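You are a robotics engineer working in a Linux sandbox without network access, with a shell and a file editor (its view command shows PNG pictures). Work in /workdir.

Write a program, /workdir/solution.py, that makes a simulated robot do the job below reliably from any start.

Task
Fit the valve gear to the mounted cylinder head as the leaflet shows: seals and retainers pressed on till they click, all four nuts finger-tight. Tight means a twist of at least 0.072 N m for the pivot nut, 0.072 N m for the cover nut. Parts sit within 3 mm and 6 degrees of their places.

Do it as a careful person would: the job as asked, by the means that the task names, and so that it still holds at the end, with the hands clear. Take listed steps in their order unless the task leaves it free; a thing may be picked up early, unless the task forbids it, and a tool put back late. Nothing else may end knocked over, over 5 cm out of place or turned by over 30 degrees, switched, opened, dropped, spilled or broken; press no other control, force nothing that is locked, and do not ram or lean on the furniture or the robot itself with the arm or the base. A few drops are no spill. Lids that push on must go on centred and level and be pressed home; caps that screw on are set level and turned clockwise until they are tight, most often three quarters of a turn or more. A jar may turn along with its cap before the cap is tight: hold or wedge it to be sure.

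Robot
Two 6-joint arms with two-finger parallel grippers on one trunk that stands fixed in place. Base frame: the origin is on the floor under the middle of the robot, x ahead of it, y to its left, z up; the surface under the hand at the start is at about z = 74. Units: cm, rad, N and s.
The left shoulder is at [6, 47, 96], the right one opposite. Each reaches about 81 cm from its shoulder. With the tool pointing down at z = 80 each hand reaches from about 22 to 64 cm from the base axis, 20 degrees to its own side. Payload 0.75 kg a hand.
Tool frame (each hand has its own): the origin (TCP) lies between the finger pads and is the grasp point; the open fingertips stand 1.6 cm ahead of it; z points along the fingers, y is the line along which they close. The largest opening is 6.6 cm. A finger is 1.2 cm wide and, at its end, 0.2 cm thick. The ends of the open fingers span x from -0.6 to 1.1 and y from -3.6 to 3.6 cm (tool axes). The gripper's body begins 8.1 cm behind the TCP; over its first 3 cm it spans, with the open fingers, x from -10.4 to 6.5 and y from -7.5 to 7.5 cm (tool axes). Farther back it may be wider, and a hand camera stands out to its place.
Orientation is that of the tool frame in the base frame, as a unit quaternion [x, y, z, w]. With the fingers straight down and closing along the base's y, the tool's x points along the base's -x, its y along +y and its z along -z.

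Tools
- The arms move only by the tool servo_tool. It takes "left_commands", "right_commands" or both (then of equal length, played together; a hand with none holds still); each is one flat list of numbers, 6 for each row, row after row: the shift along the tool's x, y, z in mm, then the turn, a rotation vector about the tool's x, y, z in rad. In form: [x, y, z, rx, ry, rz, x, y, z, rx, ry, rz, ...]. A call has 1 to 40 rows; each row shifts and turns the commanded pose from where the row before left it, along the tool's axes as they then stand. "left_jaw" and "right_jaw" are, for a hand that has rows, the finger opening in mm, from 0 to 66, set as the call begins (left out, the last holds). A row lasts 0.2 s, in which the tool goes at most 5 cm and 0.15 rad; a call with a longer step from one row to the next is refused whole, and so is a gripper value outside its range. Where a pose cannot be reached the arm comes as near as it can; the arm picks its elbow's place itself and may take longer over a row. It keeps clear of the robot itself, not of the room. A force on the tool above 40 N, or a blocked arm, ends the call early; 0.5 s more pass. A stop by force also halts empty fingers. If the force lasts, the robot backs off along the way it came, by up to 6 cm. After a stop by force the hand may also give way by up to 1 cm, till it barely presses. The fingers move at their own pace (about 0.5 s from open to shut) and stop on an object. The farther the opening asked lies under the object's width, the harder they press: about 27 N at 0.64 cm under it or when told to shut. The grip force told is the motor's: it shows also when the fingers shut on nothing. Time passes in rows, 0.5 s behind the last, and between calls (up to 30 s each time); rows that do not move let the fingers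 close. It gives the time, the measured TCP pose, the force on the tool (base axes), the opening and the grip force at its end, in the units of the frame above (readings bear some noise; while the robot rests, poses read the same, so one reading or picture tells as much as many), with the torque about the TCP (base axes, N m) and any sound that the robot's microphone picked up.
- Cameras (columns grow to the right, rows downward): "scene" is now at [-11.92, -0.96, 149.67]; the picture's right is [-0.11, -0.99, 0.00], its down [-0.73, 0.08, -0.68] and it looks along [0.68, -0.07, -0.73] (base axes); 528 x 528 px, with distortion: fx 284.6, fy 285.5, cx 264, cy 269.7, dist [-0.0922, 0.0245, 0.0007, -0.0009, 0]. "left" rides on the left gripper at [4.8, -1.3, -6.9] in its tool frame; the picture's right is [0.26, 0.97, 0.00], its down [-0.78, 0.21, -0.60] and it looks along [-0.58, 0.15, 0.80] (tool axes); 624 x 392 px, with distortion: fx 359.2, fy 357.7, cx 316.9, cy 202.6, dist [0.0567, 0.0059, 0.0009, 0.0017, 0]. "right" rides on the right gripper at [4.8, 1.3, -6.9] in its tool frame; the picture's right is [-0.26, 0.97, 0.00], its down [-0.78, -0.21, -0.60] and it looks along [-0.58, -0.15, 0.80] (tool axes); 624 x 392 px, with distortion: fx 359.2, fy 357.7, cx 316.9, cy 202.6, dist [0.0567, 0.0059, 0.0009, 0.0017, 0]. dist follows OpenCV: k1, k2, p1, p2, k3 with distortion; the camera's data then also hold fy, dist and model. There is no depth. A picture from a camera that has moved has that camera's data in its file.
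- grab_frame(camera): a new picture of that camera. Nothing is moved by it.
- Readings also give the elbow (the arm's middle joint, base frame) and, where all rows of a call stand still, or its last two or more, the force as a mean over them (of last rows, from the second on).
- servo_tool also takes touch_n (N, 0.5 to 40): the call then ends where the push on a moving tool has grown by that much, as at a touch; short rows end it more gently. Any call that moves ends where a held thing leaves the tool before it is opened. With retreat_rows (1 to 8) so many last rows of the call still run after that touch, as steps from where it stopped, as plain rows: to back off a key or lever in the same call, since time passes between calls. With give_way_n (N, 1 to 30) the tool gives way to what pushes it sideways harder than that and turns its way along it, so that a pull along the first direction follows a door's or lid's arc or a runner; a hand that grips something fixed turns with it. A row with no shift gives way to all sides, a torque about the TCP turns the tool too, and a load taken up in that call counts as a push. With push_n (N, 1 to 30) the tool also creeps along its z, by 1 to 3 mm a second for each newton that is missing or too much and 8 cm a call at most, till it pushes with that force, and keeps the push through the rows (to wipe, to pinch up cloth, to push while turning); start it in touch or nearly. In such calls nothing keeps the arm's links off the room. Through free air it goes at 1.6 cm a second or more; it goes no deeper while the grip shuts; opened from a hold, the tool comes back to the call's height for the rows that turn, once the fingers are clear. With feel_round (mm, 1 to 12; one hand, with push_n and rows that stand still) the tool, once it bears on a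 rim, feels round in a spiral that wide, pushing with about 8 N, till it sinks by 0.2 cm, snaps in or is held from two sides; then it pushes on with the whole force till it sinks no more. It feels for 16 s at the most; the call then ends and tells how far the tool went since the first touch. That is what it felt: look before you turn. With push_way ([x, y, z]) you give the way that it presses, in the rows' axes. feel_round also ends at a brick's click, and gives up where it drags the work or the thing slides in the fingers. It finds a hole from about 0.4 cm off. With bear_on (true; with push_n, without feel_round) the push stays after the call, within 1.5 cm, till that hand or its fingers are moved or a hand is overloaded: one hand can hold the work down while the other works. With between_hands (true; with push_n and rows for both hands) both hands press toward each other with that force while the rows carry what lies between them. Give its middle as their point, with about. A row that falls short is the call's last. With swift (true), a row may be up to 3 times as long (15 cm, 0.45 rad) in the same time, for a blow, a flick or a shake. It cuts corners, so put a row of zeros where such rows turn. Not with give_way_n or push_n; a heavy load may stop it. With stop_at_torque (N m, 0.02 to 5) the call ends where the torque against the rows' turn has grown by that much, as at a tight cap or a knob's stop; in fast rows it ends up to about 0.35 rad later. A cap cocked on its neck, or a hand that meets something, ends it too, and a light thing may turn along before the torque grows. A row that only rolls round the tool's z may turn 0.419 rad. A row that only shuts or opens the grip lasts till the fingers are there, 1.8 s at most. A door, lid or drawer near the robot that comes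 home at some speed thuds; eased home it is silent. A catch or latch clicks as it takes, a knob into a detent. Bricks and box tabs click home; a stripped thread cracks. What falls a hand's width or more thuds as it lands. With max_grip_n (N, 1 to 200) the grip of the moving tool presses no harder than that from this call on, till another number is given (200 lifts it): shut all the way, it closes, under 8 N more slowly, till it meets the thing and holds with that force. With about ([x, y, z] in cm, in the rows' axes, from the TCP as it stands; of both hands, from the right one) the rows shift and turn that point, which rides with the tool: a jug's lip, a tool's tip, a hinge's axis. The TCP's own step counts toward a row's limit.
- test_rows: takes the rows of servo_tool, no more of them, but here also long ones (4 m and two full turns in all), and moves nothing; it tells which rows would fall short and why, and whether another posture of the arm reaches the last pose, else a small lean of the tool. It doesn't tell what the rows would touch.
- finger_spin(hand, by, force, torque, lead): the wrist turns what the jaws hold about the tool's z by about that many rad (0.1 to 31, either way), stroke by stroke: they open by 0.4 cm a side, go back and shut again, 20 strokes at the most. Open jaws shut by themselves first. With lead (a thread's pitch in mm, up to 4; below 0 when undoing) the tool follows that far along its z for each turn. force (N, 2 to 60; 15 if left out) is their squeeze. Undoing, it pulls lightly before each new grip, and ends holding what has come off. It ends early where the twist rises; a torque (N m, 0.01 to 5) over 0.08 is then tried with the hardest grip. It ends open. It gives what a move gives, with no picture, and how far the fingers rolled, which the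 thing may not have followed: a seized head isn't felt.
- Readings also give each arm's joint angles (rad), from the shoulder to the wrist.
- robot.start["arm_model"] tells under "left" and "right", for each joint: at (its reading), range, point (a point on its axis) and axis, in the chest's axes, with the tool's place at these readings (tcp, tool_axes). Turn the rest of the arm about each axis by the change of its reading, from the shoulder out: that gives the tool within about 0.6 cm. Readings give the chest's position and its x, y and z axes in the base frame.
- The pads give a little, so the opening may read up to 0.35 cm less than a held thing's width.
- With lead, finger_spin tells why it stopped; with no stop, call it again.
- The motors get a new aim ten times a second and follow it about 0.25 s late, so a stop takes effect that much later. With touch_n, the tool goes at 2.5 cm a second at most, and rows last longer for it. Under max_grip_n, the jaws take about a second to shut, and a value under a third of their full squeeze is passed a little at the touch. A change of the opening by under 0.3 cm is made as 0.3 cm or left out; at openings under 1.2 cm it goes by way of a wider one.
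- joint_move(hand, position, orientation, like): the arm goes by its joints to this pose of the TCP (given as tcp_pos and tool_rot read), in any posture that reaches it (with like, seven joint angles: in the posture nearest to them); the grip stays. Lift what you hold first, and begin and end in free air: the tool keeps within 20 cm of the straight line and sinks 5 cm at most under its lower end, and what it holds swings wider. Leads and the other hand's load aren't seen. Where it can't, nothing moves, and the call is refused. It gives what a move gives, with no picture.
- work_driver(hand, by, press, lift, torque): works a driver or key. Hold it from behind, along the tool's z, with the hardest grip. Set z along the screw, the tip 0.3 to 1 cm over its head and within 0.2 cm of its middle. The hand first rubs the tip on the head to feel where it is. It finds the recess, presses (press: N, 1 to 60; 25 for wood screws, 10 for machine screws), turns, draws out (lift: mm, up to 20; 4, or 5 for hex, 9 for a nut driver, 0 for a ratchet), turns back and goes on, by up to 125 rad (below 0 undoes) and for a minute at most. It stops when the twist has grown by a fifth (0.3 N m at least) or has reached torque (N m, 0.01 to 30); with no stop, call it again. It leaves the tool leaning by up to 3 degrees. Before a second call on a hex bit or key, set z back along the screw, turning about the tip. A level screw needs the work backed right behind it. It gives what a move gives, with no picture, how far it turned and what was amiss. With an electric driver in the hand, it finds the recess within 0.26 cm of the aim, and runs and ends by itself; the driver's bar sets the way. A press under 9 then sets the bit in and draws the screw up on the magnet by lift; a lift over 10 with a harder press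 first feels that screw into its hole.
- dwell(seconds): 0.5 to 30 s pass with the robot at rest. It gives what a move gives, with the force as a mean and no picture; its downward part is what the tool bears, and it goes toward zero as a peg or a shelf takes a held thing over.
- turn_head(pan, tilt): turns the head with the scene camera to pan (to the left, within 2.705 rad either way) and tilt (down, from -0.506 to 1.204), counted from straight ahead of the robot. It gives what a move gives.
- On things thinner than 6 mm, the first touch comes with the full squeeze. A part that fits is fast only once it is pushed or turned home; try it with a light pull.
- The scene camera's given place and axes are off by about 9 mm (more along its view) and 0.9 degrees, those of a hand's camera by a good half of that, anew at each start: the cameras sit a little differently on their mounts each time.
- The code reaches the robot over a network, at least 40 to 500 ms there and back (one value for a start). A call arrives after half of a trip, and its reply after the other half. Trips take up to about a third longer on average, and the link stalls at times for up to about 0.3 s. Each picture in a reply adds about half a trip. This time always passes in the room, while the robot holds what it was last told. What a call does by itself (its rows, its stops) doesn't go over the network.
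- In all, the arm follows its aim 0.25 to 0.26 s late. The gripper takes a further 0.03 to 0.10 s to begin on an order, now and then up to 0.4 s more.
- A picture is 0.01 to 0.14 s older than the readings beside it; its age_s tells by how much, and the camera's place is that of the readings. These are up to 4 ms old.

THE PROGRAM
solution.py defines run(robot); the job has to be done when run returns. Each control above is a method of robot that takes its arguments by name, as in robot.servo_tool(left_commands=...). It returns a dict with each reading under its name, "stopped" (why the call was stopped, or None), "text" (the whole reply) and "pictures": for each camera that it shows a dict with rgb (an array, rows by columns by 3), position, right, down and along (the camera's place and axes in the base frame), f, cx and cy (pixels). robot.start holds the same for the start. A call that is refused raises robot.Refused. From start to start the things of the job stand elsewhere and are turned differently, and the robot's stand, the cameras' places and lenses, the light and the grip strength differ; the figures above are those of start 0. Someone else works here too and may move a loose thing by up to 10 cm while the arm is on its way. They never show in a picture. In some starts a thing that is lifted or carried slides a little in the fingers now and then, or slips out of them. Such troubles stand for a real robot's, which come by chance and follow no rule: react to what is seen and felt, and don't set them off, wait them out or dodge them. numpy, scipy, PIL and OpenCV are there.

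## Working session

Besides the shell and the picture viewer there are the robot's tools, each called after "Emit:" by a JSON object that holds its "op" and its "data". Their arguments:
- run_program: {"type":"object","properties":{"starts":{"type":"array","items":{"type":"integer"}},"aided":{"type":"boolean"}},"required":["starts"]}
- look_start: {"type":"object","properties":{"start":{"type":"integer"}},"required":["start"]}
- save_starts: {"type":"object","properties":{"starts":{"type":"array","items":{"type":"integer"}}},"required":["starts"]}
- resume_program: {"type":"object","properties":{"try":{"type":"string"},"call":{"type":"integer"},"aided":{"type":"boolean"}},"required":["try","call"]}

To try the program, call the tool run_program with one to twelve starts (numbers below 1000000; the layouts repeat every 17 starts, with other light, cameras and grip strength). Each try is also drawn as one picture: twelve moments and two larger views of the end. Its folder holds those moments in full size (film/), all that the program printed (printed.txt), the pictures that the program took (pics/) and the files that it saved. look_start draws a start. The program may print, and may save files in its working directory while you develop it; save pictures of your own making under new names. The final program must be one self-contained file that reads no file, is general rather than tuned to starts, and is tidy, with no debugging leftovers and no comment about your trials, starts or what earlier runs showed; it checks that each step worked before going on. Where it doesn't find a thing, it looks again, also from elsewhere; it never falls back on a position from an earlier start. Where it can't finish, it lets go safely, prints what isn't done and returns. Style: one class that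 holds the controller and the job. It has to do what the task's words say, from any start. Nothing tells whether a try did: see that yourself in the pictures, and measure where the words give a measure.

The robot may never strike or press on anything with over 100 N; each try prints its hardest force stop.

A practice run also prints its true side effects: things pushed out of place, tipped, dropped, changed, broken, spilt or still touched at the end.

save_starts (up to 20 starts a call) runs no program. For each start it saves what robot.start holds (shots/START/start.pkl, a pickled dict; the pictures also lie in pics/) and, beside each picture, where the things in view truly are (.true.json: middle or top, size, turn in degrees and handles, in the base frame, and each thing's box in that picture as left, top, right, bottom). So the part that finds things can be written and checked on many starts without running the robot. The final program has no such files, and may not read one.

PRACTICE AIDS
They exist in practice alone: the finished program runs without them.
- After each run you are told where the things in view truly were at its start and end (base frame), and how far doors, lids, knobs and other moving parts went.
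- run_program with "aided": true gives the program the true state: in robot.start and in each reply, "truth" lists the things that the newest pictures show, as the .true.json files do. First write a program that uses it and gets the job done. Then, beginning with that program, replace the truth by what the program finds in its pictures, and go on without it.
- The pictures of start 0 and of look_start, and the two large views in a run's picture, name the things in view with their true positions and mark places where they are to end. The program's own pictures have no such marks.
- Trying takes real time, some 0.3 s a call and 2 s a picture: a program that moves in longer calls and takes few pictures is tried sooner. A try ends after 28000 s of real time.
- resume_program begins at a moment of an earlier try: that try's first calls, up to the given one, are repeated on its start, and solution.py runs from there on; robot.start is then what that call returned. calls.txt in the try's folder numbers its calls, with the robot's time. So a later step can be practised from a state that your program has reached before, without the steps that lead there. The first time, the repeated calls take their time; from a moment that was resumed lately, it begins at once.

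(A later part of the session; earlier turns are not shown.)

```bash
cd /workdir; cat src/h_act.py
```

```text
    # ---------------------------------------------------------------- taking and leaving

    def aim_at(self, arm, point, distance, heading, tilt, over):
        """The tool's pose at which its camera has the point at this distance, just past the fingertips."""
        axes = tool_axes(heading, tilt, over)
        way = axes @ arm.mount[:3, :3] @ unit(np.array([0, 0.12, 1]))
        return pose(point - way * distance - axes @ arm.mount[:3, 3], axes=axes)

    def widest(self, tool, width, thing):
        """The widest useful opening that keeps the fingers off the neighbours."""
        spares = (2.4, 1.8, 1.3)
        return width + next((spare for spare in spares if self.clearance(tool, width + spare, thing) > 0.6), 0.9)

    def locate(self, arm, thing, around=0.0):
        """Sights a thing from close by, a rod with its stand, and also what stands so far around it."""
        view, target = self.look(arm), thing.base or thing
        in_view = sees(view, apply(target.pose, self.clouds[target.name][::7]), self.blockers(view, target)).mean() > 0.25
        least = (0.55 if has_toppled(target) else 0.65) * usual_score(target.name, target.pose)
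        if not self.sight(view, target, least) and in_view:
            self.lose(target, False)
            self.tried = None
            raise Trouble(f"the {thing.name} is no longer where it was")
        if thing.base:
            self.find_lean(view, thing)
        for other in self.things:
            apart = norm((other.pose - thing.pose)[:2, 3]) - other.form.radius
            if other is not target and not other.base and other.name != "leaflet" and apart < around:
                self.sight(view, other, 0.8 * usual_score(other.name, other.pose))

    def find_lean(self, view, rod):
        """Finds how a rod leans within the play of its hole in the stand."""
        upright, block = rod.base.pose @ pose(rod.offset[:3, 3], yaw_of(rod.offset)), [(self.forms["stand"], rod.base.pose)]
        leans = [np.zeros(3)] + [level(angle * DEG) * 2.5 * DEG for angle in range(0, 360, 45)]
        fits = [fit(view, rod.form, upright, [0.05, 0.05, 0.03, 2 * DEG, 2 * DEG, 0.001], block, 5,
                    upright @ pose(axes=turn(lean)), 6) for lean in leans]
        found = max(fits, key=lambda f: (f.score - 0.4) * f.length - 0.5 * f.surprise ** 2)
        if found.score > 0.6 and found.length > 12:
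            rod.offset = pose(rod.offset[:3, 3], axes=(inv(rod.base.pose) @ found.pose)[:3, :3])
            rod.pose = rod.base.pose @ rod.offset
        self.note("   lean", found.score, found.length, lean_of(found.pose) / DEG, self.true_near("rod", rod.pose))

    def pick(self, thing, plan):
        """Closes in on a thing by sight, takes it and lifts it."""
        arm, hold = plan.arm, plan.hold
        grip = inv(thing.pose) @ plan.start @ hold.take

        def grasp(rise=0.0):
            return shifted(thing.pose @ grip, (rise + self.dip_of(thing.pose @ grip, hold.span)) * UP)

        dip = self.dip_of(thing.pose @ grip, hold.span)
        self.travel(arm, self.stand_off(arm, grasp(), thing), max(hold.span + 2, 3.5))
        self.locate(arm, thing, 4 + thing.form.radius)
        askew = norm(step_between(self.tool(arm), grasp())[3:]) > 12 * DEG
        sagged = thing.name == "gasket" and self.dip_of(thing.pose @ grip, hold.span) > dip + 0.08
        if askew or sagged or self.reach_cost(arm, thing, thing.pose, grip, hold.span, 0.06) == math.inf:
            self.shunned[self.tried] -= 0.7
            raise Trouble(f"the {thing.name} lies otherwise than it seemed from afar")
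        self.slide(arm, grasp(1.3), opening=self.widest(grasp(), hold.span, thing))
        self.locate(arm, thing)
        self.slide(arm, grasp(0.4), speed=0.6)
        self.settle(arm, grasp(), 0.09, 0.09, tries=7)
        self.shut(arm, SQUEEZE.get(thing.name, 200))
        self.note("gripped", thing.name, arm.opening, arm.squeeze)
        if abs(arm.opening - hold.width) > 0.4:
            self.grip(arm, hold.span + 0.9)
            self.shunned[thing.name] += 1
            if not thing.seat:
                self.lose(thing, True)
            raise Trouble(f"the fingers missed the {thing.name}")
        self.forget(thing)
        tool, tip = self.tool(arm), pose([0, 0, 1.4])
        slip = np.kron(np.eye(2), tool[:3, :3].T) @ step_between(tool @ tip, thing.pose @ grip @ tip) * [1, 0, 1, 0, 1, 0]
        arm.holds = Record(thing=thing, hold=hold, seen=False, place=nudged(tip, slip) @ inv(tip) @ inv(hold.place))
        self.slide(arm, shifted(tool, self.rise_of(thing) * (thing.pose[:3, 2] if thing.base else UP)), speed=0.7, free=False)

    def back_off(self, arm, rise=1.5):
        """Draws the empty hand up and back from where it worked."""
        tool, best = self.tool(arm), (-math.inf, None)
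        for up, back in ((rise + 1, 3), (rise + 3, 0), (1, rise + 3), (rise + 1, 1), (0, rise + 2), (1, 1)):
            goal = shifted(tool, up * UP - back * tool[:3, 2])
            path = self.line(arm, [goal])
            if path is not None:
                room = min(self.clearance(blend(tool, goal, share), arm.opening, limit=0.6) for share in (0.2, 0.4, 0.7, 1))
                best = max(best, (room + 0.01 * (up + back), path), key=lambda row: row[0])
        self.glide(arm, best[1] or [arm.q - [0, 0.06, 0, 0, 0, 0]], 1.2, free=False)

    def let_go(self, arm, spare=0.7):
        held, arm.holds = arm.holds, None
        self.grip(arm, held.hold.width + spare)

    def set_down(self, arm, place):
        """Stands the held thing on the table, a rod in its stand."""
        held = arm.holds
        if held.thing.name == "rod":
            hole = min(self.free_holes(), key=lambda hole: norm((hole.base.pose @ hole.place - place)[:2, 3]))
            return self.put_on(arm, hole, place)

        def goal(rise):
            tool = shifted(place, rise * UP) @ inv(held.place)
            return shifted(tool, self.dip_of(tool, held.hold.width) * UP)

        self.travel(arm, goal(2.0))
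        self.look(arm)
        self.slide(arm, goal(0.4), speed=0.6)
        self.slide(arm, goal(-0.1), speed=0.2, free=False)
        self.let_go(arm, 0.9)
        self.things.append(self.new_thing(held.thing.name, place, 0.5))
        self.back_off(arm)

    def put_aside(self, arm):
        """Leaves the held thing on a free place, as upright as the way it lies in the fingers allows."""
        self.look(arm)
        thing, grip, width = arm.holds.thing, inv(arm.holds.place), arm.holds.hold.width
        rows = [(strain + 0.03 * norm((place - thing.pose)[:2, 3]), place) for turns in self.free_poses(thing)
                for strain, place in self.choices(arm, grip, turns, rise=2.0)[:3]]
        _, place = self.cheapest(sorted(rows, key=lambda row: row[0])[:60],
                                 lambda at: self.reach_cost(arm, thing, at, grip, width, -0.3))
        if place is not None:
            return self.set_down(arm, place)
        _, tool = self.plan_release(arm, thing, grip, width, self.free_places(thing, 8))
        self.travel(arm, None if tool is None else shifted(tool, 2 * UP))
        self.slide(arm, tool, speed=0.4)
        self.let_go(arm, 1.2)
        thing.pose = tool @ inv(grip)
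        self.lose(thing, True)
        self.slide(arm, shifted(tool, -2.5 * tool[:3, 2]), speed=0.5, free=False)
        self.back_off(arm)

    def shove(self, thing, push):
        """Pushes a part a little way over the bench and finds it again."""
        arm, was = push.arm, middle_of(thing)
        if push.rod:
            self.pick(push.rod, push)
        self.travel(arm, shifted(push.place @ push.grip, 3.5 * UP), None if arm.holds else 3.5)
        self.locate(arm, thing, 3)
        grip = pose(0.25 * UP) @ inv(arm.holds.place) if arm.holds else push.grip
        start = shifted(push.place @ grip, (middle_of(thing) - was) * [1, 1, 0])
        self.slide(arm, shifted(start, 1.5 * UP), speed=0.5, opening=None if arm.holds else 0.0, pause=4)
        self.slide(arm, shifted(start, 0.3 * UP), speed=0.3, free=False)
        self.settle(arm, start, 0.12, 0.1, inv(grip)[:3, 3], free=False)
        ran = self.slide(arm, shifted(start, push.shift), speed=0.3, free=False)
        end = shifted(self.tool(arm), -0.6 * unit(push.shift))
        thing.pose = shifted(thing.pose, (end - start)[:3, 3] * [1, 1, 0])
        self.lose(thing, thing.name == "spring" or has_toppled(thing))
        self.slide(arm, end, shifted(end, 3.5 * UP), speed=0.5, free=False)
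        if not ran:
            self.shunned[arm.name, "push"] += 1
            raise Trouble(f"the hand met something while pushing the {thing.name}")
        self.seek(thing.name)

    # ------------------------------------------------------------------------- fitting

    @staticmethod
    def goal(arm, z, aside=(0, 0), yaw=0.0):
        """The tool's pose at which the held part stands over its seat at this height."""
        held = arm.holds
        return held.frame @ shifted(held.seated, [*aside, z - held.seated[2, 3]]) @ pose(yaw=yaw) @ inv(held.place)

    @staticmethod
    def marks_of(arm):
        """The points of the held part that have to meet a stud or a hole."""
        return EARS if arm.holds.thing.name == "gasket" else np.zeros((1, 3))

    def height(self, arm, pick=max):
        """How high the held part is over its base; of the gasket, one ear is picked."""
        held = arm.holds
        return pick(apply(inv(held.frame) @ self.tool(arm) @ held.place, self.marks_of(arm))[:, 2])

    def is_past(self, arm, gate, depth, slack):
        """Whether the held part is so far under a height; a rod or the gasket must also be in line with its seat."""
        held, marks = arm.holds, self.marks_of(arm)
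        offset = inv(held.frame @ held.seated) @ self.tool(arm) @ held.place
        along = (gate - self.height(arm)) * offset[:3, 2] * (held.thing.name == "rod")
        miss = np.linalg.norm((apply(offset, marks) + along - marks)[:, :2], axis=1).max()
        return self.height(arm) < gate - depth and (held.thing.name not in WATCHED or miss < (slack if held.checked else 0.7))

    @staticmethod
    def is_rolling(arm, angle):
        """Whether the hand holds the gasket, and that has rolled in the fingers by more than this."""
        return arm.holds.thing.name == "gasket" and lean_of(arm.holds.place @ arm.holds.hold.place) > angle

    def take_aim(self, arm):
        """Looks how the held part stands to its base, also with the other hand's camera if that is watching."""
        held, other = arm.holds, None if self.partner(arm).parked else self.watch(arm)
        view = self.look(arm)
        held.frame = self.pose_in(view, held.base)
        held.checked = bool(other) and self.cross_check(view, other)
        if not (view.shows_load or held.checked):
            raise Trouble(f"the {held.thing.name} does not show between the fingers")

    def leave_on(self, spot, offset):
        """Notes that a seat now has a part, which has this pose in its base's frame."""
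        self.forget(spot.part)
        spot.part = self.new_thing(spot.name, spot.base.pose @ offset)
        spot.part.seat, spot.part.base, spot.part.offset = spot if spot.base is self.head else None, spot.base, offset
        self.things.append(spot.part)

    def pass_gate(self, arm, spot, gate):
        """Eases the held part past a stud's tip, a step or a hole's rim; tells whether it went."""
        tight, limp, depth = gate != spot.entry, spot.name == "gasket", 0.55 + 2 * spot.sway
        for attempt in range(8):
            aside = level(attempt * 2.4)[:2] * max(0.06, 0.6 * spot.sway) * math.sqrt(max(attempt - 1, 0))
            self.slide(arm, self.goal(arm, gate + 0.4, aside), speed=0.5, free=not tight)
            self.settle(arm, self.goal(arm, gate + 0.3, aside), 0.06, 0.25, arm.holds.place[:3, 3], tries=3 + 3 * limp, free=False)
            self.state(arm, "over %.2f" % gate)
            if spot.sway:
                self.wiggle(arm, self.goal(arm, gate - 0.6, aside), spot.sway, 8)
            elif (attempt or tight) and not limp:
                self.wiggle(arm, self.goal(arm, gate - 0.25, aside), 0.09, 4)
            else:
                self.slide(arm, self.goal(arm, gate - 0.15, aside), speed=0.15, free=False)
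            self.slide(arm, self.goal(arm, gate - depth, aside), speed=0.15, free=False)
            self.take_aim(arm)
            self.state(arm, "past")
            if self.is_past(arm, gate, 0.6 * depth, 0.35):
                return True
            self.lift_over(arm, gate)
            if self.is_rolling(arm, 9 * DEG):
                break
        return False

    def lift_over(self, arm, gate):
        self.slide(arm, shifted(self.tool(arm), (gate + 0.6 - self.height(arm, min)) * UP), speed=0.5, free=False)
        self.take_aim(arm)

    def lead_down(self, arm, spot, lowest):
        """Takes a part that has passed its gates as low as it goes; tells whether it is still past them."""
        limp = spot.name == "gasket"
        while self.height(arm) > lowest + 0.25:
            was = self.height(arm)
            path = self.line(arm, [self.goal(arm, max(was - 1.0, lowest))])
            if path is None:
                break
            self.glide(arm, path, 0.25, free=False)
            if limp:
                self.take_aim(arm)
            self.state(arm, "down")
            if was - self.height(arm) < 0.4 * min(was - lowest, 1.0) or self.is_rolling(arm, 14 * DEG):
                if spot.name == "rod":
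                    self.take_aim(arm)
                break
        return spot.name not in WATCHED or self.is_past(arm, spot.gates[-1], 0.2, 0.7)

    def bring_over(self, arm, spot, end):
        """Carries the held part to just above what leads it to its seat."""
        held = arm.holds
        held.base, held.frame, held.seated = spot.base, spot.base.pose, inv(spot.base.pose) @ end
        self.travel(arm, self.goal(arm, spot.entry + 1.3))
        self.take_aim(arm)
        self.slide(arm, self.goal(arm, spot.entry + 0.7), speed=0.6)
        post = self.plan_watch(arm, spot.leave) if spot.name in WATCHED and spot.base is self.head else None
        if post is not None:
            self.swing(self.partner(arm), post, 6.6)
        self.take_aim(arm)

    def put_on(self, arm, spot, end):
        """Leads the held part down to its seat, or as near to it as the fingers can go, and lets go."""
        held = arm.holds
        self.bring_over(arm, spot, end)
        lowest = self.depth_for(spot.base.pose @ held.seated, inv(held.place), held.hold.width - 0.2, spot)[0]
        if lowest > spot.gates[-1]:
            raise Trouble(f"the {spot.name} has shifted too far in the fingers")
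        lowest = min(lowest, spot.gates[-1] - 0.55)
        self.sounds.clear()
        for tries_left in (2, 1, 0):
            passed = all(self.pass_gate(arm, spot, gate) for gate in spot.gates)
            if passed and self.lead_down(arm, spot, lowest):
                break
            if not (passed and tries_left):
                raise Trouble(f"the {spot.name} does not go on")
            self.lift_over(arm, spot.entry)
        self.let_go(arm)
        self.leave_on(spot, held.seated)
        self.back_off(arm, 1.5 if spot.name in PRESSED else 3)
        if spot.name in PRESSED:
            self.press(spot)

    def press(self, spot):
        """Presses a part down with both fingertips, harder and harder, till it clicks."""
        arm, axes = self.plan_press(spot)
        self.travel(arm, pressing_pose(spot, self.head.pose, axes, spot.entry + 1.2), 2.6)
        head = self.pose_in(self.look(arm), self.head)
        top = pressing_pose(spot, head, axes, spot.place[2, 3])
        self.slide(arm, pressing_pose(spot, head, axes, spot.entry + 0.5), speed=0.6, opening=PRESSED[spot.name][1], pause=4)
        self.slide(arm, shifted(top, 0.7 * UP), speed=0.3, free=False)
        self.settle(arm, shifted(top, 0.5 * UP), 0.07, 0.3, tries=3, free=False)
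        self.slide(arm, top, speed=0.2, free=False)
        slid = False
        for force in (6, 12, 18, 24, 30 + 4 * min(spot.efforts, 2)):
            ran = self.slide(arm, top, push=-force * UP) if not (self.clicked() or slid) else False
            slid = arm.opening > PRESSED[spot.name][1] + 0.2 or self.tool(arm)[2, 3] < top[2, 3] - 0.7
            self.note("    press", force, step_between(top, self.tool(arm))[:3] * 10, arm.force, arm.opening)
            if not ran:
                break
        spot.done, spot.efforts = self.clicked(), spot.efforts + (not slid)
        if slid:
            self.grip(arm, grips_of(spot.name)[0][4] + 0.5)
        self.slide(arm, shifted(top, 0.5 * UP), speed=0.3, free=False)
        self.slide(arm, pressing_pose(spot, head, axes, spot.entry + 0.3), speed=0.6, free=False)
        self.back_off(arm, 2)

    def clicked(self):
        return "snap" in self.sounds or "click" in self.sounds

    # ---------------------------------------------------------------------------- nuts

    def start_nut(self, arm, spot, end):
        """Sets the held nut on its stud and turns it till the thread holds it against a light pull."""
        held = arm.holds
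        self.bring_over(arm, spot, end)
        for attempt in range(8):
            aside = level(attempt * 2.4)[:2] * 0.06 * math.sqrt(max(attempt - 1, 0))
            self.slide(arm, self.goal(arm, spot.entry + 0.4, aside), speed=0.5)
            self.settle(arm, self.goal(arm, spot.entry + 0.3, aside), 0.05, 0.25, held.place[:3, 3], tries=4, free=False)
            self.wiggle(arm, self.goal(arm, spot.leave - 0.2, aside), 0.07 if attempt else 0.03, 3)
            self.state(arm, "on")
            self.slide(arm, *(self.goal(arm, spot.leave - 0.25, aside, -angle * DEG) for angle in range(10, 61, 10)),
                       speed=2.5, free=False)
            self.state(arm, "turned")
            self.slide(arm, self.goal(arm, spot.leave + 0.6, aside, -60 * DEG), speed=0.15, free=False)
            self.take_aim(arm)
            self.state(arm, "pulled")
            if self.height(arm) < spot.leave + 0.27:
                self.slide(arm, self.goal(arm, spot.leave, aside, -60 * DEG), speed=0.3, free=False)
                self.let_go(arm, 0.9)
                self.leave_on(spot, shifted(held.seated, (spot.leave - spot.place[2, 3]) * UP) @ pose(yaw=-60 * DEG))
                self.back_off(arm, 1.0)
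                return
            self.slide(arm, *(self.goal(arm, spot.entry + 0.8, yaw=-angle * DEG) for angle in range(60, -1, -10)), speed=3)
            self.take_aim(arm)
        raise Trouble(f"the {spot.name} does not take the thread")

    def tighten(self, spot):
        """Turns a started nut stroke by stroke, till it stands still and its corners force a firm grip apart."""
        nut, (*_, flats, width, _) = spot.part, grips_of(spot.name)[0]
        plan = self.plan_strokes(spot, width)
        arm, head, z, trim, misses = plan.arm, self.head.pose, nut.offset[2, 3], 0.0, 0
        self.note("STROKES", arm.name, np.degrees([plan.tilt, plan.first, plan.last]), plan.over)

        def at(heading, rise=0.0):
            return shifted(stroke_pose(spot, head, z, heading, plan.tilt, plan.over), (trim + rise) * UP)

        def swing_to(heading):
            now = plan.first + wrap(yaw_of(self.tool(arm) @ inv(at(plan.first))) + 1) - 1
            headings = np.linspace(now, heading, int(abs(heading - now) / (8 * DEG)) + 2)[1:]
            self.slide(arm, *map(at, headings), speed=4, free=False)
            return arm.opening

        first, doubtful = plan.first - (plan.first - yaw_of(nut.pose) - flats + 5 * DEG) % (60 * DEG) + 5 * DEG, False
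        self.travel(arm, at(first, 1.8), width + 1.1)
        head = self.pose_in(self.look(arm), self.head)
        self.slide(arm, at(first, 0.3), speed=0.5)
        for stroke in range(70):
            self.settle(arm, at(first), 0.12, 0.17, turned=3 * DEG, tries=4, free=False)
            stops = [first - angle * DEG for angle in ((2, 15, 30, 45) if doubtful else (25,))]
            stops = [heading for heading in stops if heading > plan.last] + [plan.last]
            self.grip(arm, 0, 5, max_grip_n=24 if doubtful else 16)
            if arm.opening > width + 0.12:
                self.grip(arm, 0, 2)
            sunk = apply(at(first), [0, 0, 1.6])[2] - apply(self.tool(arm), [0, 0, 1.6])[2] > 0.3
            widths = [math.inf] if sunk or arm.opening > width + 0.22 else [*map(swing_to, stops)]
            self.grip(arm, width + 1.0, 2)
            self.stroked(stroke, widths, width, doubtful, z, trim, arm)
            if min(widths) < width - 0.3 or max(widths) > width + 0.28:
                trim, misses = trim + (0.1 if min(widths) > width - 0.3 else -0.1), misses + 1
                if abs(trim) > 0.45 or misses > 12:
                    raise Trouble(f"the fingers keep missing the {spot.name}")
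            elif doubtful and np.max(widths - np.minimum.accumulate(widths)) > 0.07:
                spot.efforts += 1
                break
            else:
                doubtful = max(widths) > width + 0.03
                z = max(z - PITCH * (first - plan.last) / (2 * math.pi), spot.place[2, 3])
            first = plan.first
            swing_to(first)
        self.leave_on(spot, shifted(nut.offset, (z - nut.offset[2, 3]) * UP))
        self.slide(arm, at(plan.last, 1.2), speed=0.6, free=False)
        self.back_off(arm, 1)

    # ------------------------------------------------------------------------- checking

    def side_views(self, thing):
        """Rows of (free arm, tool pose) from which a thing's height shows, the best first."""
        point, rows = middle_of(thing), []
        point[2] = apply(thing.pose, thing.form.corners)[:, 2].max() - 0.5
        for arm, swerve, tilt, distance in itertools.product(self.arms, np.arange(-1.2, 1.3, 0.4), (5, 20), (16, 21)):
            heading = bearing(point - arm.links.shoulder) + swerve
            tool = self.aim_at(arm, point, distance + thing.form.radius, heading, tilt * DEG, 0)
            if not arm.holds and self.strain(arm, tool) < 3 and self.clearance(tool, 6.6) >= 1.5:
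                view = Record(**{**vars(arm.view), "pose": tool @ arm.mount, "held": [(fingers_form(6.6), inv(arm.mount))]})
                edge = outline(view, thing.form, thing.pose, self.blockers(view, thing))
                turning = np.abs(self.joints_for(arm, tool) - arm.q).max()
                rows.append((edge.weights @ np.abs(edge.jacobian[:, 2]) * (0.3 if arm.parked else 1 - 0.1 * turning), arm, tool))
        chosen = []
        for _, arm, tool in sorted(rows, key=lambda row: -row[0]):
            if all(norm(step_between(tool, other)[3:]) > 0.7 for _, other in chosen):
                chosen.append((arm, tool))
        return chosen

    @staticmethod
    def perches(spot):
        """The poses, from its seat, in which a part may have come to rest."""
        rises = np.arange(0, spot.entry + 0.3 - spot.place[2, 3], 0.3)
        poses = [pose(rise * UP, yaw) for rise in rises for yaw in (np.arange(4) * 15 * DEG if "nut" in spot.name else (0,))]
        if spot.name == "gasket":
            for tilt, side, yaw in itertools.product(np.arange(-32, 33, 8) * DEG, (5.7, -5.7), (-8 * DEG, 0, 8 * DEG)):
                poses.append(pose([0, side, 4.6 * abs(math.sin(tilt))], axes=about_z(yaw) @ about_y(tilt)) @ pose([0, -side, 0]))
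            for tilt, x, z in itertools.product(np.arange(-30, 31, 10) * DEG, (-3, -1.5, 0, 1.5, 3), (2, 3.3, 4.6)):
                poses.append(pose([x, 0, z], axes=about_y(tilt)))
        return poses

    def inspect(self, spot):
        """Looks at a seat from the side; its part's pose in the head's frame and how sure that is."""
        thing, best = spot.part, Record(sure=0.0)
        seated = pose(spot.place[:3, 3], yaw_of(thing.offset))
        spread = [0.1, 0.1, 0.15, 0.05, 0.05, 0.1 if PERIOD[spot.name] else 0.001]
        for count, (arm, tool) in enumerate(self.side_views(thing)[:3]):
            self.travel(arm, tool, 6.6)
            view = self.look(arm)
            head, others = self.pose_in(view, self.head), self.blockers(view, thing)
            self.read_colours(view)
            fits = [fit(view, thing.form, head @ seated @ perch, spread, others, reach=4, tries=8) for perch in self.perches(spot)]
            for found in fits:
                found.offset = inv(head) @ found.pose
                found.sure = found.score * self.tinted(view, spot.name, found.pose, others)
                found.sure += 0.05 * self.is_seated(spot, found.offset)
            self.inspected(view, spot, head, fits, max(fits, key=lambda f: f.sure))
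            best = max(fits + [best], key=lambda f: f.sure)
            if best.sure > SEEN and (self.is_seated(spot, best.offset) or count or "nut" in spot.name):
                break
        return best

    def tinted(self, view, name, place, others):
        """Up to 1, how well the pixels in which a part should show have its tint."""
        if name not in LOOKS or LOOKS[name][0] == "steel":
            return 1.0
        points = apply(place, self.clouds[name][::3])
        u, v = np.round(project(view, points[sees(view, points, [(self.forms[name], place), *others])])).astype(int).T
        return min(0.4 + swell(view.tints[LOOKS[name][0]], 1)[v, u].sum() / (len(u) + 1) / LOOKS[name][1], 1.0)

    @staticmethod
    def is_seated(spot, offset):
        miss = step_between(spot.place, offset)
        turned = abs(wrap(yaw_of(offset), spot.period)) if spot.period else 0
        return bool(norm(miss[:2]) < 0.25 and abs(miss[2]) < 0.3 and lean_of(offset) < 5.5 * DEG and turned < 4.5 * DEG)
```

```bash
cd /workdir; cat src/g_plan.py
```

```text
    # ----------------------------------------------------------------------- planning

    def clearance(self, tool, opening, skip=None, load=None, limit=1.5):
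        """How far the hand, and a (shape, pose in the hand) that it carries, keep from the things, table and trunk."""
        gap = min(limit, apply(tool, self.shell)[:, 2].min() - TABLE - 0.6, trunk_gap(tool, opening))
        hand = fingers_form(round(min(opening, 6.6), 1), True)
        for form, place in [(hand, tool)] + ([(load[0], tool @ load[1])] if load else []):
            back, middle = inv(place), apply(place, form.centre)
            low = apply(place, form.corners)[:, 2].min()
            for thing in self.things:
                if thing is not skip and norm(middle_of(thing) - middle) < form.radius + thing.form.radius + limit:
                    cloud = self.clouds[thing.name]
                    cloud = cloud[cloud @ thing.pose[2, :3] > low - thing.pose[2, 3] - limit - 1]
                    gap = gap_to(form, apply(back @ thing.pose, cloud), gap)
        return gap

    def room(self, arm, tool, opening, limit=1.5):
        """The clearance of a hand with what it now holds."""
        held = arm.holds
        if not held:
            return self.clearance(tool, opening, limit=limit)
        low = apply(tool @ held.place, held.thing.form.corners)[:, 2].min() - TABLE
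        return min(self.clearance(tool, arm.opening, held.thing, (held.thing.form, held.place), limit), low + 0.5)

    def gap_between(self, arm, q, other_q=None):
        """How far an arm in this posture keeps from the other one, loads included."""
        sets = []
        for each, joints in ((arm, q), (self.partner(arm), self.partner(arm).q if other_q is None else other_q)):
            tool, points, _ = forward(each.links, joints + each.error[:6], True)
            loads = [[*apply(tool @ held.place, held.thing.form.centre), held.thing.form.radius] for held in [each.holds] if held]
            sets.append(np.vstack([balls_round(tool, points[2], points[3]), *loads]))
        mine, its = sets[0][:, None], sets[1]
        return (np.linalg.norm((mine - its)[..., :3], axis=2) - (mine + its)[..., 3]).min()

    def strain(self, arm, *tools):
        """How ill a pose, and those that follow it in one motion, suit the arm; infinite out of reach."""
        worst, last = 0.0, None
        for tool in tools:
            q = self.joints_for(arm, tool)
            if (q is None or q[2] < 0.42 or q[4] < 0.2 or abs(q[5]) > 2.98
                    or (last is not None and np.abs(q - last).max() > 1.6)
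                    or (tool[0, 3] < 36 and trunk_gap(forward(arm.links, q), 3) < -0.3)):
                return math.inf
            cost = (3 * (max(0.8 - q[2], 0) / 0.4) ** 2 + max(0.55 - q[4], 0) * 3 + max(abs(q[5]) - 2.8, 0) * 5
                    + 0.3 * abs(q[3]))
            worst, last = max(worst, cost if last is None else 0.6 * cost), q
        return worst

    @staticmethod
    def holds_of(name):
        """All the ways to hold a part: the tool's pose in its frame, and the pose, maybe askew, in which it is taken."""
        holds, tilts = [], np.arange(0, 76 if name == "rod" else 51, 5) * DEG
        for (x, y, z, heading, width, cost), tilt, over in itertools.product(grips_of(name), tilts, (0, 1)):
            dip = 0.56 * math.sin(tilt)
            z = min(z, dip - 0.3) if name == "gasket" else max(z, dip + (0.2 if name == "cover nut" else 0.1))
            slant = abs(tilt - 30 * DEG) if over else tilt + 30 * DEG
            for skew in np.array([0, -15, 15, -30, 30] if x and PERIOD[name] > math.pi else [0]) * DEG:
                holds.append(Record(place=hand_pose([x, y, z], heading, tilt, over), width=width,
                                    take=hand_pose([x, y, z], heading + skew, tilt, over),
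                                    kind=(x, y, heading, over, round(tilt / (20 * DEG))),
                                    span=width / math.cos(skew) + 2.2 * abs(math.tan(skew)), slant=(slant / (30 * DEG)) ** 2,
                                    cost=cost + tilt + 4 * max(tilt - 35 * DEG, 0) + 7 * abs(skew)))
        return holds

    @staticmethod
    def turns_of(place, period):
        """The poses in which a thing of this symmetry looks as it does at the place."""
        step = period or 10 * DEG
        return [place @ pose(yaw=step * k) for k in range(round(2 * math.pi / step))]

    @staticmethod
    def dip_of(tool, opening):
        """By how much a pose has to be raised to keep the fingertips off the table."""
        return max(TABLE + 0.04 - apply(tool, fingers_form(round(opening, 1)).corners)[:, 2].min(), 0.0)

    @staticmethod
    def rise_of(thing):
        """How far a thing has to be lifted to come free."""
        if thing.seat:
            return max(TABLE + thing.seat.entry + 1.0 - thing.pose[2, 3], 1.8)
        return 4.0 if thing.base else 1.8

    def stand_off(self, arm, tool, skip):
        """A pose behind and above a grasp from which the camera sees the thing, or None."""
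        for back, up in ((5, 2), (4, 4), (6, 0.5), (2, 6), (3, 1.5), (1.5, 3.5)):
            place = shifted(tool, up * UP - back * tool[:3, 2])
            _, down, along = apply(inv(place @ arm.mount), apply(tool, [0, 0, 1.6]))
            if abs(down) < 0.44 * along and self.strain(arm, tool, place) < math.inf and all(
                    self.clearance(blend(shifted(tool, 1.2 * UP), place, share), 2.5 + share, skip) > 0.4 for share in (1, 0.5)):
                return place
        return None

    def reach_cost(self, arm, thing, place, grip, width, least=0.14):
        """The cost of taking or leaving a thing at this place, with the tool at the pose grip in its frame."""
        dip = self.dip_of(place @ grip, width)
        tool, things, gap = shifted(place @ grip, dip * UP), self.things, 1.5
        for up in (0, 1.2):
            gap = self.clearance(shifted(tool, up * UP), width + 0.9, thing, limit=gap)
            if gap < least or dip > 0.4:
                return math.inf
        self.things = [Record(**{**vars(thing), "pose": place})]
        own = self.clearance(tool, width + 0.7, limit=0.3)
        self.things = things
        if own < least - 0.02 or self.stand_off(arm, tool, thing) is None:
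            return math.inf
        return 1.5 * max(1.2 - gap, 0) ** 2 + 3 * (0.3 - own) + 12 * dip

    def depth_for(self, place, grip, width, spot, thing=None):
        """How low the hand can take a part toward its seat, and the hand's least clearance on the way."""
        lowest, least, z, step = math.inf, 0.6, spot.entry + 1, 0.6
        while step > 0.1 and lowest > spot.leave:
            gap = self.clearance(shifted(place, (z - spot.place[2, 3]) * UP) @ grip, width + 0.4, thing, limit=0.6)
            if gap >= 0.14:
                lowest, least = z, min(least, gap)
            elif lowest == math.inf:
                break
            else:
                step /= 2
            z = max(lowest - step, spot.leave)
        return lowest, least

    def seat_cost(self, hold, place, spot, thing):
        lowest, least = self.depth_for(place, hold.place, hold.width, spot, thing)
        if lowest > max(min(spot.entry - 1.2, spot.gates[-1] - 0.4), spot.leave + 0.01):
            return math.inf
        for angle in (20, 40, 60) if "nut" in spot.name else ():
            turned = place @ pose(UP * (spot.leave - spot.place[2, 3]), -angle * DEG) @ hold.place
            least = min(least, self.clearance(turned, hold.width + 0.8, thing, limit=0.6))
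        return 0.6 * (lowest - spot.leave) + 2 * (0.6 - least) if least >= 0.14 else math.inf

    def choices(self, arm, grip, places, moves=(), rise=0.0):
        """Rows of (strain, pose), best first, for the places that the arm reaches, also after moves or a rise."""
        tools = np.array([move @ grip for move in (np.eye(4), *moves)])
        rows = [(self.strain(arm, *(place @ tools), *[shifted(place @ grip, rise * UP)] * bool(rise)), place) for place in places]
        return sorted([row for row in rows if row[0] < math.inf], key=lambda row: row[0])

    @staticmethod
    def cheapest(rows, extra):
        """The row of (cost, choice) that is best once a further, slowly reckoned cost is added."""
        best = (math.inf, None)
        for cost, choice in rows:
            if cost >= best[0] - 0.05:
                break
            best = min(best, (cost + extra(choice), choice), key=lambda row: row[0])
        return best

    @staticmethod
    def ranked(ways, rough, exact, count):
        """The best rows of (exact cost, way); a way's rough cost is no higher and quick to reckon."""
        rows = []
        for way in sorted(ways, key=rough):
            if rough(way) == math.inf or (len(rows) >= count and rough(way) > rows[count - 1][0]):
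                break
            rows = sorted(rows + [(exact(way), way)], key=lambda row: row[0])
        return [row for row in rows[:count] if row[0] < math.inf]

    def ways_for(self, thing):
        """For each arm and hold, the poses of the thing in which the arm reaches it."""
        starts = self.turns_of(thing.pose, PERIOD[thing.name])
        if has_toppled(thing):
            starts += [start @ pose(2 * thing.form.centre, axes=turn([math.pi, 0, 0])) for start in starts]
        ways = [Record(arm=arm, hold=hold, take=None, taking=self.choices(arm, hold.take, starts, rise=self.rise_of(thing)))
                for arm in self.arms for hold in self.holds_of(thing.name)]
        for way in ways:
            way.hold.cost += 1.5 * self.shunned[way.arm.name, way.hold.kind]
            way.rough_take = way.taking[0][0] + way.hold.cost if way.taking else math.inf
        return ways

    def take_cost(self, thing, way):
        way.take = way.take or self.cheapest(way.taking,
                                             lambda at: self.reach_cost(way.arm, thing, at, way.hold.take, way.hold.span))
        return way.take[0] + way.hold.cost

    def takers(self, thing, ways, count):
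        return self.ranked(ways, lambda way: way.rough_take, lambda way: self.take_cost(thing, way), count)

    def blindness(self, arm, name, hold):
        """A cost for a hold in which the camera sees a part badly: the rod's foot, the gasket's ears, the others' bores."""
        if name not in ("gasket", "rod"):
            return hold.slant * (0.1 if name in ("cover", "pivot nut", "cover nut") else 0.6)
        view = Record(**{**vars(arm.view), "pose": hold.place @ arm.mount, "held": [(fingers_form(0.6), inv(arm.mount))]})
        if name == "rod":
            return 0.5 * max(4 - sees(view, np.outer(np.arange(8), UP), margin=0.05).sum(), 0)
        points = self.forms["gasket"].points[::6]
        beside = np.abs(apply(inv(hold.place), points[sees(view, points, margin=0.2)])[:, 1])
        return 2.0 * (not sees(view, EARS, margin=0.2).any()) + 4.0 * (np.sum(beside > 3) < 4)

    def plan_carry(self, thing, spot):
        """How to take a thing on toward its seat: straight there, or first to a better place or stance."""
        if has_toppled(thing) and thing.name != "rod":
            return self.plan_righting(thing)
        ends, ways = self.turns_of(self.head.pose @ spot.place, spot.period), self.ways_for(thing)
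        if not self.takers(thing, ways, 1):
            return None
        turns = [pose(UP, -angle * DEG) for angle in (30, 60) if "nut" in thing.name]
        for way in ways:
            way.fit, way.fitting = None, self.choices(way.arm, way.hold.place, ends, turns, spot.entry + 1.3 - spot.place[2, 3])
            way.blind = self.blindness(way.arm, thing.name, way.hold)
            way.rough_fit = way.fitting[0][0] + way.blind if way.fitting else math.inf

        def fit_cost(way):
            way.fit = way.fit or self.cheapest(way.fitting, lambda at: self.seat_cost(way.hold, at, spot, thing))
            return way.fit[0] + way.blind

        plan = None
        for cost, way in self.ranked(ways, lambda w: w.rough_take + w.rough_fit,
                                     lambda w: self.take_cost(thing, w) + fit_cost(w), 1):
            plan = Record(cost=cost, arm=way.arm, hold=way.hold, start=way.take[1], end=way.fit[1], final=True)
        if plan and (plan.cost < 4.5 or thing.name == "gasket"):
            return plan
        sides = [[way for way in ways if way.arm is arm] for arm in self.arms]
        takers = [row for side in sides for row in self.takers(thing, side, 10)]
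        fitters = [row for side in sides * bool(takers)
                   for row in self.ranked(side, lambda w: w.rough_fit + w.hold.cost, lambda w: fit_cost(w) + w.hold.cost, 7)]
        return self.plan_stop(thing, takers, fitters, plan) if fitters else plan

    def plan_stop(self, thing, takers, fitters, plan):
        """Improves on a plan, if it can, by setting the thing down where a better hold can take it over."""
        rows = []
        for turns in self.free_poses(thing):
            legs = [sorted([(cost + strain, (way, at)) for cost, way in ways
                            for strain, at in self.choices(way.arm, way.hold.place, turns)[:3]], key=lambda leg: leg[0])
                    for ways in (takers, fitters)]
            if all(legs):
                rows.append((legs[0][0][0] + legs[1][0][0] + 2.5, legs))
        for rough, legs in sorted(rows, key=lambda row: row[0])[:80]:
            if plan and rough > plan.cost - 0.3:
                break
            best = [self.cheapest(side[:6], lambda leg: self.reach_cost(leg[0].arm, thing, leg[1], leg[0].hold.place,
                                                                        leg[0].hold.width)) for side in legs]
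            cost = best[0][0] + best[1][0] + 2.5
            if cost < (plan.cost if plan else math.inf):
                way, end = best[0][1]
                plan = Record(cost=cost, arm=way.arm, hold=way.hold, start=way.take[1], end=end, final=False)
        return plan

    def footprints(self, thing):
        """Points on the bench that other things stand on or over."""
        points = np.vstack([apply(other.pose, self.clouds[other.name][::5]) for other in self.things if other is not thing])
        return points * [1, 1, 0] + (TABLE + 0.1) * UP

    def free_places(self, thing, count):
        """The roomiest places of the bench for a thing, not far from the middle of the arms' reach."""
        taken, rows, chosen = self.footprints(thing), [], []
        radius = np.linalg.norm(thing.form.corners[:, :2], axis=1).max()
        for x, y in itertools.product(np.arange(radius - 23, 10, 1.5), np.arange(radius - 38, 38 - radius, 2)):
            place = apply(self.head.pose, [x, y, 0]) * [1, 1, 0] + TABLE * UP
            room = np.linalg.norm(taken - place, axis=1).min() - 0.75 * radius
            if room > 0.8 and max(-x, abs(y) - 5) > 9 + 0.7 * radius:
                rows.append((min(room, 4.0) - 0.08 * abs(place[1]) - 0.1 * abs(place[0] - 37), place))
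        for _, place in sorted(rows, key=lambda row: -row[0]):
< truncated lines 253-273 >
...es]

    def plan_righting(self, thing):
        """How to pinch a toppled part so that the hand can then turn it upright, or nearly."""
        rows, places = [], self.free_places(thing, 5)
        for arm, (point, line, width), side, tilt, over in itertools.product(
                self.arms, pinches_of(thing.name), (1, -1), np.array([10, 20, 30, 35, 40, 45]) * DEG, (0, 1)):
            across = thing.pose[:3, :3] @ line
            axes = tool_axes(bearing(across) + side * math.pi / 2, tilt, over)
            tool = pose(apply(thing.pose, point) - 1.1 * axes[:, 2], axes=axes)
            tool = shifted(tool, self.dip_of(tool, width) * UP)
            grip, kind = inv(thing.pose) @ tool, (round(yaw_of(tool @ pose(axes=about_y(math.pi)))), over)
            left = max(self.slant_in_hand(thing, grip)[0] - 55 * DEG, 0)
            if abs(across[2]) < 0.25:
                cost = self.strain(arm, tool, shifted(tool, 1.8 * UP)) + tilt + 1.5 * self.shunned[arm.name, kind]
                hold = Record(place=grip, take=grip, width=width, span=width, kind=kind)
                rows.append((cost + (left / (30 * DEG)) ** 2, Record(arm=arm, hold=hold, start=thing.pose, end=None,
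                                                                     final=False, left=left)))

        def further(plan):
            cost = self.reach_cost(plan.arm, thing, thing.pose, plan.hold.place, plan.hold.width)
            if cost < math.inf:
                cost += self.plan_release(plan.arm, thing, plan.hold.place, plan.hold.width, places)[0]
            return cost - (plan.left / (30 * DEG)) ** 2

        cost, plan = self.cheapest(sorted(rows, key=lambda row: row[0]), further)
        return plan and Record(**vars(plan), cost=cost)

    @staticmethod
    def slant_in_hand(thing, grip):
        """By what angle, and about which of the tool's axes, a held part leans when the fingers point down."""
        top = grip[2, :3] * (-np.sign(grip[2, 2]) if thing.name in TWO_ENDED else 1)
        return math.acos(np.clip(-top[2], -1, 1)), unit(np.cross(-UP, top))

    def plan_release(self, arm, thing, grip, width, places):
        """The cost and the tool's pose for letting a part go low over the bench, as upright as the hand can hold it."""
        (slant, axis), rows = self.slant_in_hand(thing, grip), []
        for tilt in np.unique(np.minimum(np.arange(30, 66, 5) * DEG, slant)):
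            tool = pose(axes=tool_axes(0, 0, 0) @ turn(-axis * tilt))
            part = apply(tool @ inv(grip), thing.form.corners)
            low = min(part[:, 2].min(), apply(tool, fingers_form(round(width + 1.2, 1)).corners)[:, 2].min(),
                      apply(tool, self.shell)[:, 2].min() - 1.0) - 0.15
            tool, fall = shifted(tool, [*-part.mean(0)[:2], -low]), part[:, 2].min() - low
            for place, yaw in itertools.product(places * bool(fall < 1.3), np.arange(0, 360, 20) * DEG):
                at = pose(place, yaw) @ tool
                cost = self.strain(arm, at, shifted(at, -2.5 * at[:3, 2]), shifted(at, 2 * UP))
                cost += 0.3 * max(self.head.pose[0, 3] - 13 - place[0], 0)
                rows.append((cost + ((slant - tilt) / (30 * DEG)) ** 2 + 0.5 * fall, at))

        def crowding(at):
            gap = self.clearance(at, width + 1.2, thing, (thing.form, inv(grip)), 0.5)
            return 0.0 if gap >= 0.5 else math.inf

        return self.cheapest(sorted(rows, key=lambda row: row[0]), crowding)

    def within_reach(self, thing, spot, place):
        """Whether, when its turn comes, a hand can take a part from this place, and from a little beside it too."""
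        things, earlier = self.things, self.seats[:self.seats.index(spot)]
        gone = {other.name for other in earlier} - {spot.name}
        self.things = [other for other in things if other is not thing and (other.seat or other.name not in gone)]
        self.things += [self.new_thing(other.name, self.head.pose @ other.place) for other in earlier if not other.part]
        fine = all(self.plan_carry(self.new_thing(thing.name, shifted(place, 0.5 * way)), spot)
                   for way in (level(bearing((self.head.pose - place)[:2, 3])), level(0)))
        self.things = things
        return fine

    def pushers(self):
        """What can push a part: shut fingers, a rod in the hand, or one that is first taken from the stand."""
        out, foot = [], pose(0.25 * UP)
        for arm in self.arms:
            if arm.holds:
                load = (arm.holds.thing.form, arm.holds.place)
                out.append(Record(arm=arm, grip=foot @ inv(arm.holds.place), load=load, rod=None, cost=0.0))
            else:
                out += [Record(arm=arm, grip=hand_pose((0.2 + 0.56 * math.sin(tilt)) * UP, 0, tilt, over), load=None,
                               rod=None, cost=tilt + 0.5 * (1 - over))
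                        for tilt in np.arange(0, 51, 10) * DEG for over in (0, 1)]
        for rod in [rod for rod in self.loose("rod") if rod.base and not any(arm.holds for arm in self.arms)]:
            out += [Record(arm=way.arm, grip=foot @ way.hold.place, load=(rod.form, inv(way.hold.place)), rod=rod,
                           cost=cost + 2 + 0.5 * self.blindness(way.arm, "rod", way.hold), hold=way.hold, start=way.take[1])
                    for cost, way in self.takers(rod, self.ways_for(rod), 44)]
        return out

    def plan_push(self, thing, pushers, way, length):
        """The cost and the means for pushing a part so far along this way."""
        middle = middle_of(thing) * [1, 1, 0] + TABLE * UP
        points = apply(thing.pose, self.clouds[thing.name]) - middle
        behind = 1.4 - (points @ way)[np.abs(points @ np.cross(way, UP)) < 0.6].min()
        shift, rows = (length + 1.0) * way, []
        for pusher, place in itertools.product(pushers, self.turns_of(pose(middle - behind * way), 15 * DEG)):
            tool = place @ pusher.grip
            cost = self.strain(pusher.arm, tool, shifted(tool, shift), shifted(tool, 3.5 * UP))
            rows.append((pusher.cost + cost, Record(**vars(pusher), place=place, shift=shift)))

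        def crowding(push):
            gap = 1.0
            for share, up in ((0, 0), (1, 0), (0.5, 0), (0, 2)):
                tool = shifted(push.place @ push.grip, share * shift + up * UP)
                gap = self.clearance(tool, 0.6 if push.load else 0, thing if share else push.rod, push.load, gap)
                if gap < 0.3:
                    return math.inf
            return (5 + 20 * self.shunned[push.arm.name, "push"]) * (1 - gap) ** 2

        return self.cheapest(sorted(rows, key=lambda row: row[0]), crowding)

    def plan_shove(self, thing, spot):
        """The next push on the shortest free way to a place where a hand can take the part, or None."""
        others = np.vstack([apply(other.pose, self.clouds[other.name]) for other in self.things if other is not thing])
        pushers, ways = self.pushers(), [level(yaw_of(self.head.pose) + k * math.pi / 8) for k in range(16)]

        def gap(shift):
            return gap_to(thing.form, apply(inv(shifted(thing.pose, shift)), others), 0.6)

        least, front, best = gap(0 * UP) - 0.1, self.head.pose[0, 3] - 23 + thing.form.radius, (math.inf, None)
        for distance in np.arange(1.5, 16, 1.5):
            ways = [way for way in ways if gap(distance * way) > least and middle_of(thing)[0] + distance * way[0] > front]
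            for way in ways:
                if 1.5 * distance + 1 < best[0] and self.within_reach(thing, spot, shifted(thing.pose, distance * way)):
                    cost, push = self.plan_push(thing, pushers, way, min(distance + 0.5, 3.5))
                    self.note("  shove option", distance, round(bearing(way) / DEG), cost)
                    best = min(best, (cost + 1.5 * distance, push), key=lambda row: row[0])
                    ways = [other for other in ways if other is not way]
        return best[1]

    def plan_press(self, spot):
        """The arm and the tool's axes for pressing a part home; a way that was tried before counts as worse."""
        rows = []
        for arm, heading, tilt, over in itertools.product(self.arms, np.arange(0, 360, 15), np.arange(0, 41, 5), (0, 1)):
            axes = tool_axes(heading * DEG, tilt * DEG, over)
            tools = [pressing_pose(spot, self.head.pose, axes, z) for z in (spot.place[2, 3], spot.entry + 1.2)]
            turning = norm(step_between(self.tool(arm), tools[0])[3:])
            cost = self.strain(arm, *tools) + 2 * tilt * DEG + 0.2 * turning + 0.5 * arm.parked
            rows.append((cost + 0.6 * self.shunned[arm.name, heading // 60], (arm, heading, tools[0])))

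        def crowding(choice):
            room = self.clearance(choice[2], PRESSED[spot.name][1] + 0.6, spot.part, limit=0.4)
            return 6 * (0.4 - room) if room > 0.1 else math.inf

        _, choice = self.cheapest(sorted(rows, key=lambda row: row[0]), crowding)
        if choice is None:
            raise Trouble(f"no hand can press the {spot.name}")
        self.shunned[choice[0].name, choice[1] // 60] += 1
        self.note("PRESS", choice[0].name, choice[1], 180 - lean_of(choice[2]) / DEG)
        return choice[0], choice[2][:3, :3]

    def plan_strokes(self, spot, width):
        """The arm, the hand's tilt and the range of headings for turning a nut on its stud."""
        best = (math.inf, None)
        for arm, tilt, over in itertools.product(self.arms, np.arange(0, 51, 5) * DEG, (0, 1)):
            headings = bearing(self.head.pose[:3, 3] - arm.links.shoulder) + np.arange(120, -121, -10) * DEG
            tools = [stroke_pose(spot, self.head.pose, spot.place[2, 3], heading, tilt, over) for heading in headings]
            costs = np.array([max(self.strain(arm, shifted(tool, up * UP)) for up in (0, 1)) for tool in tools])
            if np.sum(costs < math.inf) < 7 or tilt + costs.min() > best[0]:
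                continue
            for k in np.flatnonzero(costs < math.inf):
                room = self.clearance(tools[k], width + 0.9, spot.part, limit=0.5)
                costs[k] += 8 * (0.5 - room) if room > 0 else math.inf
            for steps, extra in ((12, 0.0), (6, 1.0)):
                for k in range(len(headings) - steps):
                    cost = costs[k:k + steps + 1].max() + extra + tilt + 0.5 * over
                    if cost < best[0] and self.line(arm, tools[k:k + steps + 1], tools[k]):
                        best = (cost, Record(arm=arm, tilt=tilt, over=over, first=headings[k], last=headings[k + steps]))
        if best[1] is None:
            raise Trouble(f"no hand can turn the {spot.name}")
        return best[1]

    def plan_watch(self, arm, lowest):
        """The other arm's posture from which its camera best shows what the working hand's leaves in doubt, or None."""
        held, other, tool = arm.holds, self.partner(arm), self.tool(arm)
        form, place, low = held.thing.form, tool @ held.place, self.joints_near(arm, self.goal(arm, lowest))
        marks, others = apply(place, self.marks_of(arm)), [(thing.form, thing.pose) for thing in self.things]

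        def told(eye, hands):
            view = Record(**{**vars(arm.view), "pose": eye, "held": [(hand, inv(eye) @ at) for hand, at in hands]})
            edge = outline(view, form, place, others)
            weights = edge.weights * min(0.6, 60 / (edge.weights.sum() + 1e-9))
            return self.weight_of(view, edge.jacobian.T @ (edge.jacobian * weights[:, None]), place)

        known = np.diag(np.repeat([0.3, 2 * DEG], 3) ** -2.0) + 0.25 * told(tool @ arm.mount, [(fingers_form(0.6), tool)])
        rates, best = np.vstack([carried_to(mark, place[:3, 3])[:3] for mark in marks]), (math.inf, None)
        for mark, swerve, tilt, distance in itertools.product(marks, np.arange(-1.2, 1.3, 0.3), (-15, 0, 15), (19, 24, 30)):
            point = (mark + marks.mean(0)) / 2
            post = self.aim_at(other, point, distance, bearing(point - other.links.shoulder) + swerve, tilt * DEG, 0)
            q, strain = self.joints_for(other, post), self.strain(other, post)
            if strain < 3 and min(self.gap_between(other, q, at) for at in (arm.q, low)) > 4:
                info = known + told(post @ other.mount, [(fingers_form(6.6), post), (fingers_form(0.6, True), tool)])
                cost = math.sqrt(np.trace(rates @ np.linalg.solve(info, rates.T))) + 0.005 * strain
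                if cost < best[0] and self.clearance(post, 6.6) >= 1.5:
                    best = (cost, q)
        self.note("WATCH", math.sqrt(np.trace(rates @ np.linalg.solve(known, rates.T))), best[0])
        return best[1]

    def travel(self, arm, goal, opening=None):
        """Takes the hand to a pose through free air, over whatever stands between."""
        if not self.partner(arm).parked:
            self.park(self.partner(arm))
        end = None if goal is None else self.joints_near(arm, goal)
        if end is None:
            raise Trouble("a pose is out of reach")
        self.swing(arm, end, opening)

    def swing(self, arm, end, opening=None):
        held, width = arm.holds, max(arm.opening, opening or 0)

        def gap(q):
            return min(self.room(arm, self.tool(arm, q), width, 2.0), trunk_gap(forward(arm.links, q), width) + 0.5,
                       self.gap_between(arm, q))

        def raised(q, height):
            tool = self.tool(arm, q)
            rise = max(height - tool[2, 3], 0) / norm((tool[:3, 3] - arm.links.shoulder)[:2])
            return q - [0, min(rise, 0.5), 0, 0, -0.5 * min(rise, 0.5, arm.links.limits[4, 1] - 0.1 - q[4]), 0]

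        far = norm(self.tool(arm, end)[:3, 3] - self.tool(arm)[:3, 3]) > 8 or np.abs(end - arm.q).max() > 0.5
        hang = held.thing.form.radius if held else 0
        needs, best = (gap(arm.q), gap(end)), (-math.inf, None)
        for height in TABLE + np.array([9 + hang if far else 0, 13, 17, 21, 25, 30, 35]):
            path = [arm.q, raised(arm.q, height), raised(end, height), end]
            counts = [int(np.abs(b - a).max() / 0.03) + 1 for a, b in zip(path, path[1:])]
            samples = np.vstack([np.linspace(a, b, n + 1)[1:] for a, b, n in zip(path, path[1:], counts)])
            worst = math.inf
            for q in samples[np.random.default_rng(0).permutation(len(samples))]:
                need = min(1.5, *(0.7 * have + 12 * np.abs(q - at).max() for have, at in zip(needs, (arm.q, end))))
                worst = min(worst, gap(q) - need)
                if worst < min(best[0], 0):
                    break
            best = max(best, (worst, samples), key=lambda row: row[0])
            if worst >= 0:
                break
        if not arm.synced and needs[0] > 1.9:
            self.sync(arm)
        self.glide(arm, best[1], 4.0 if far else 2.0, opening=opening)

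    def park(self, arm):
        self.swing(arm, self.joints_for(arm, pose([27, 44 * arm.side, 108], axes=tool_axes(0, 0, 0))))
        arm.parked = True
```

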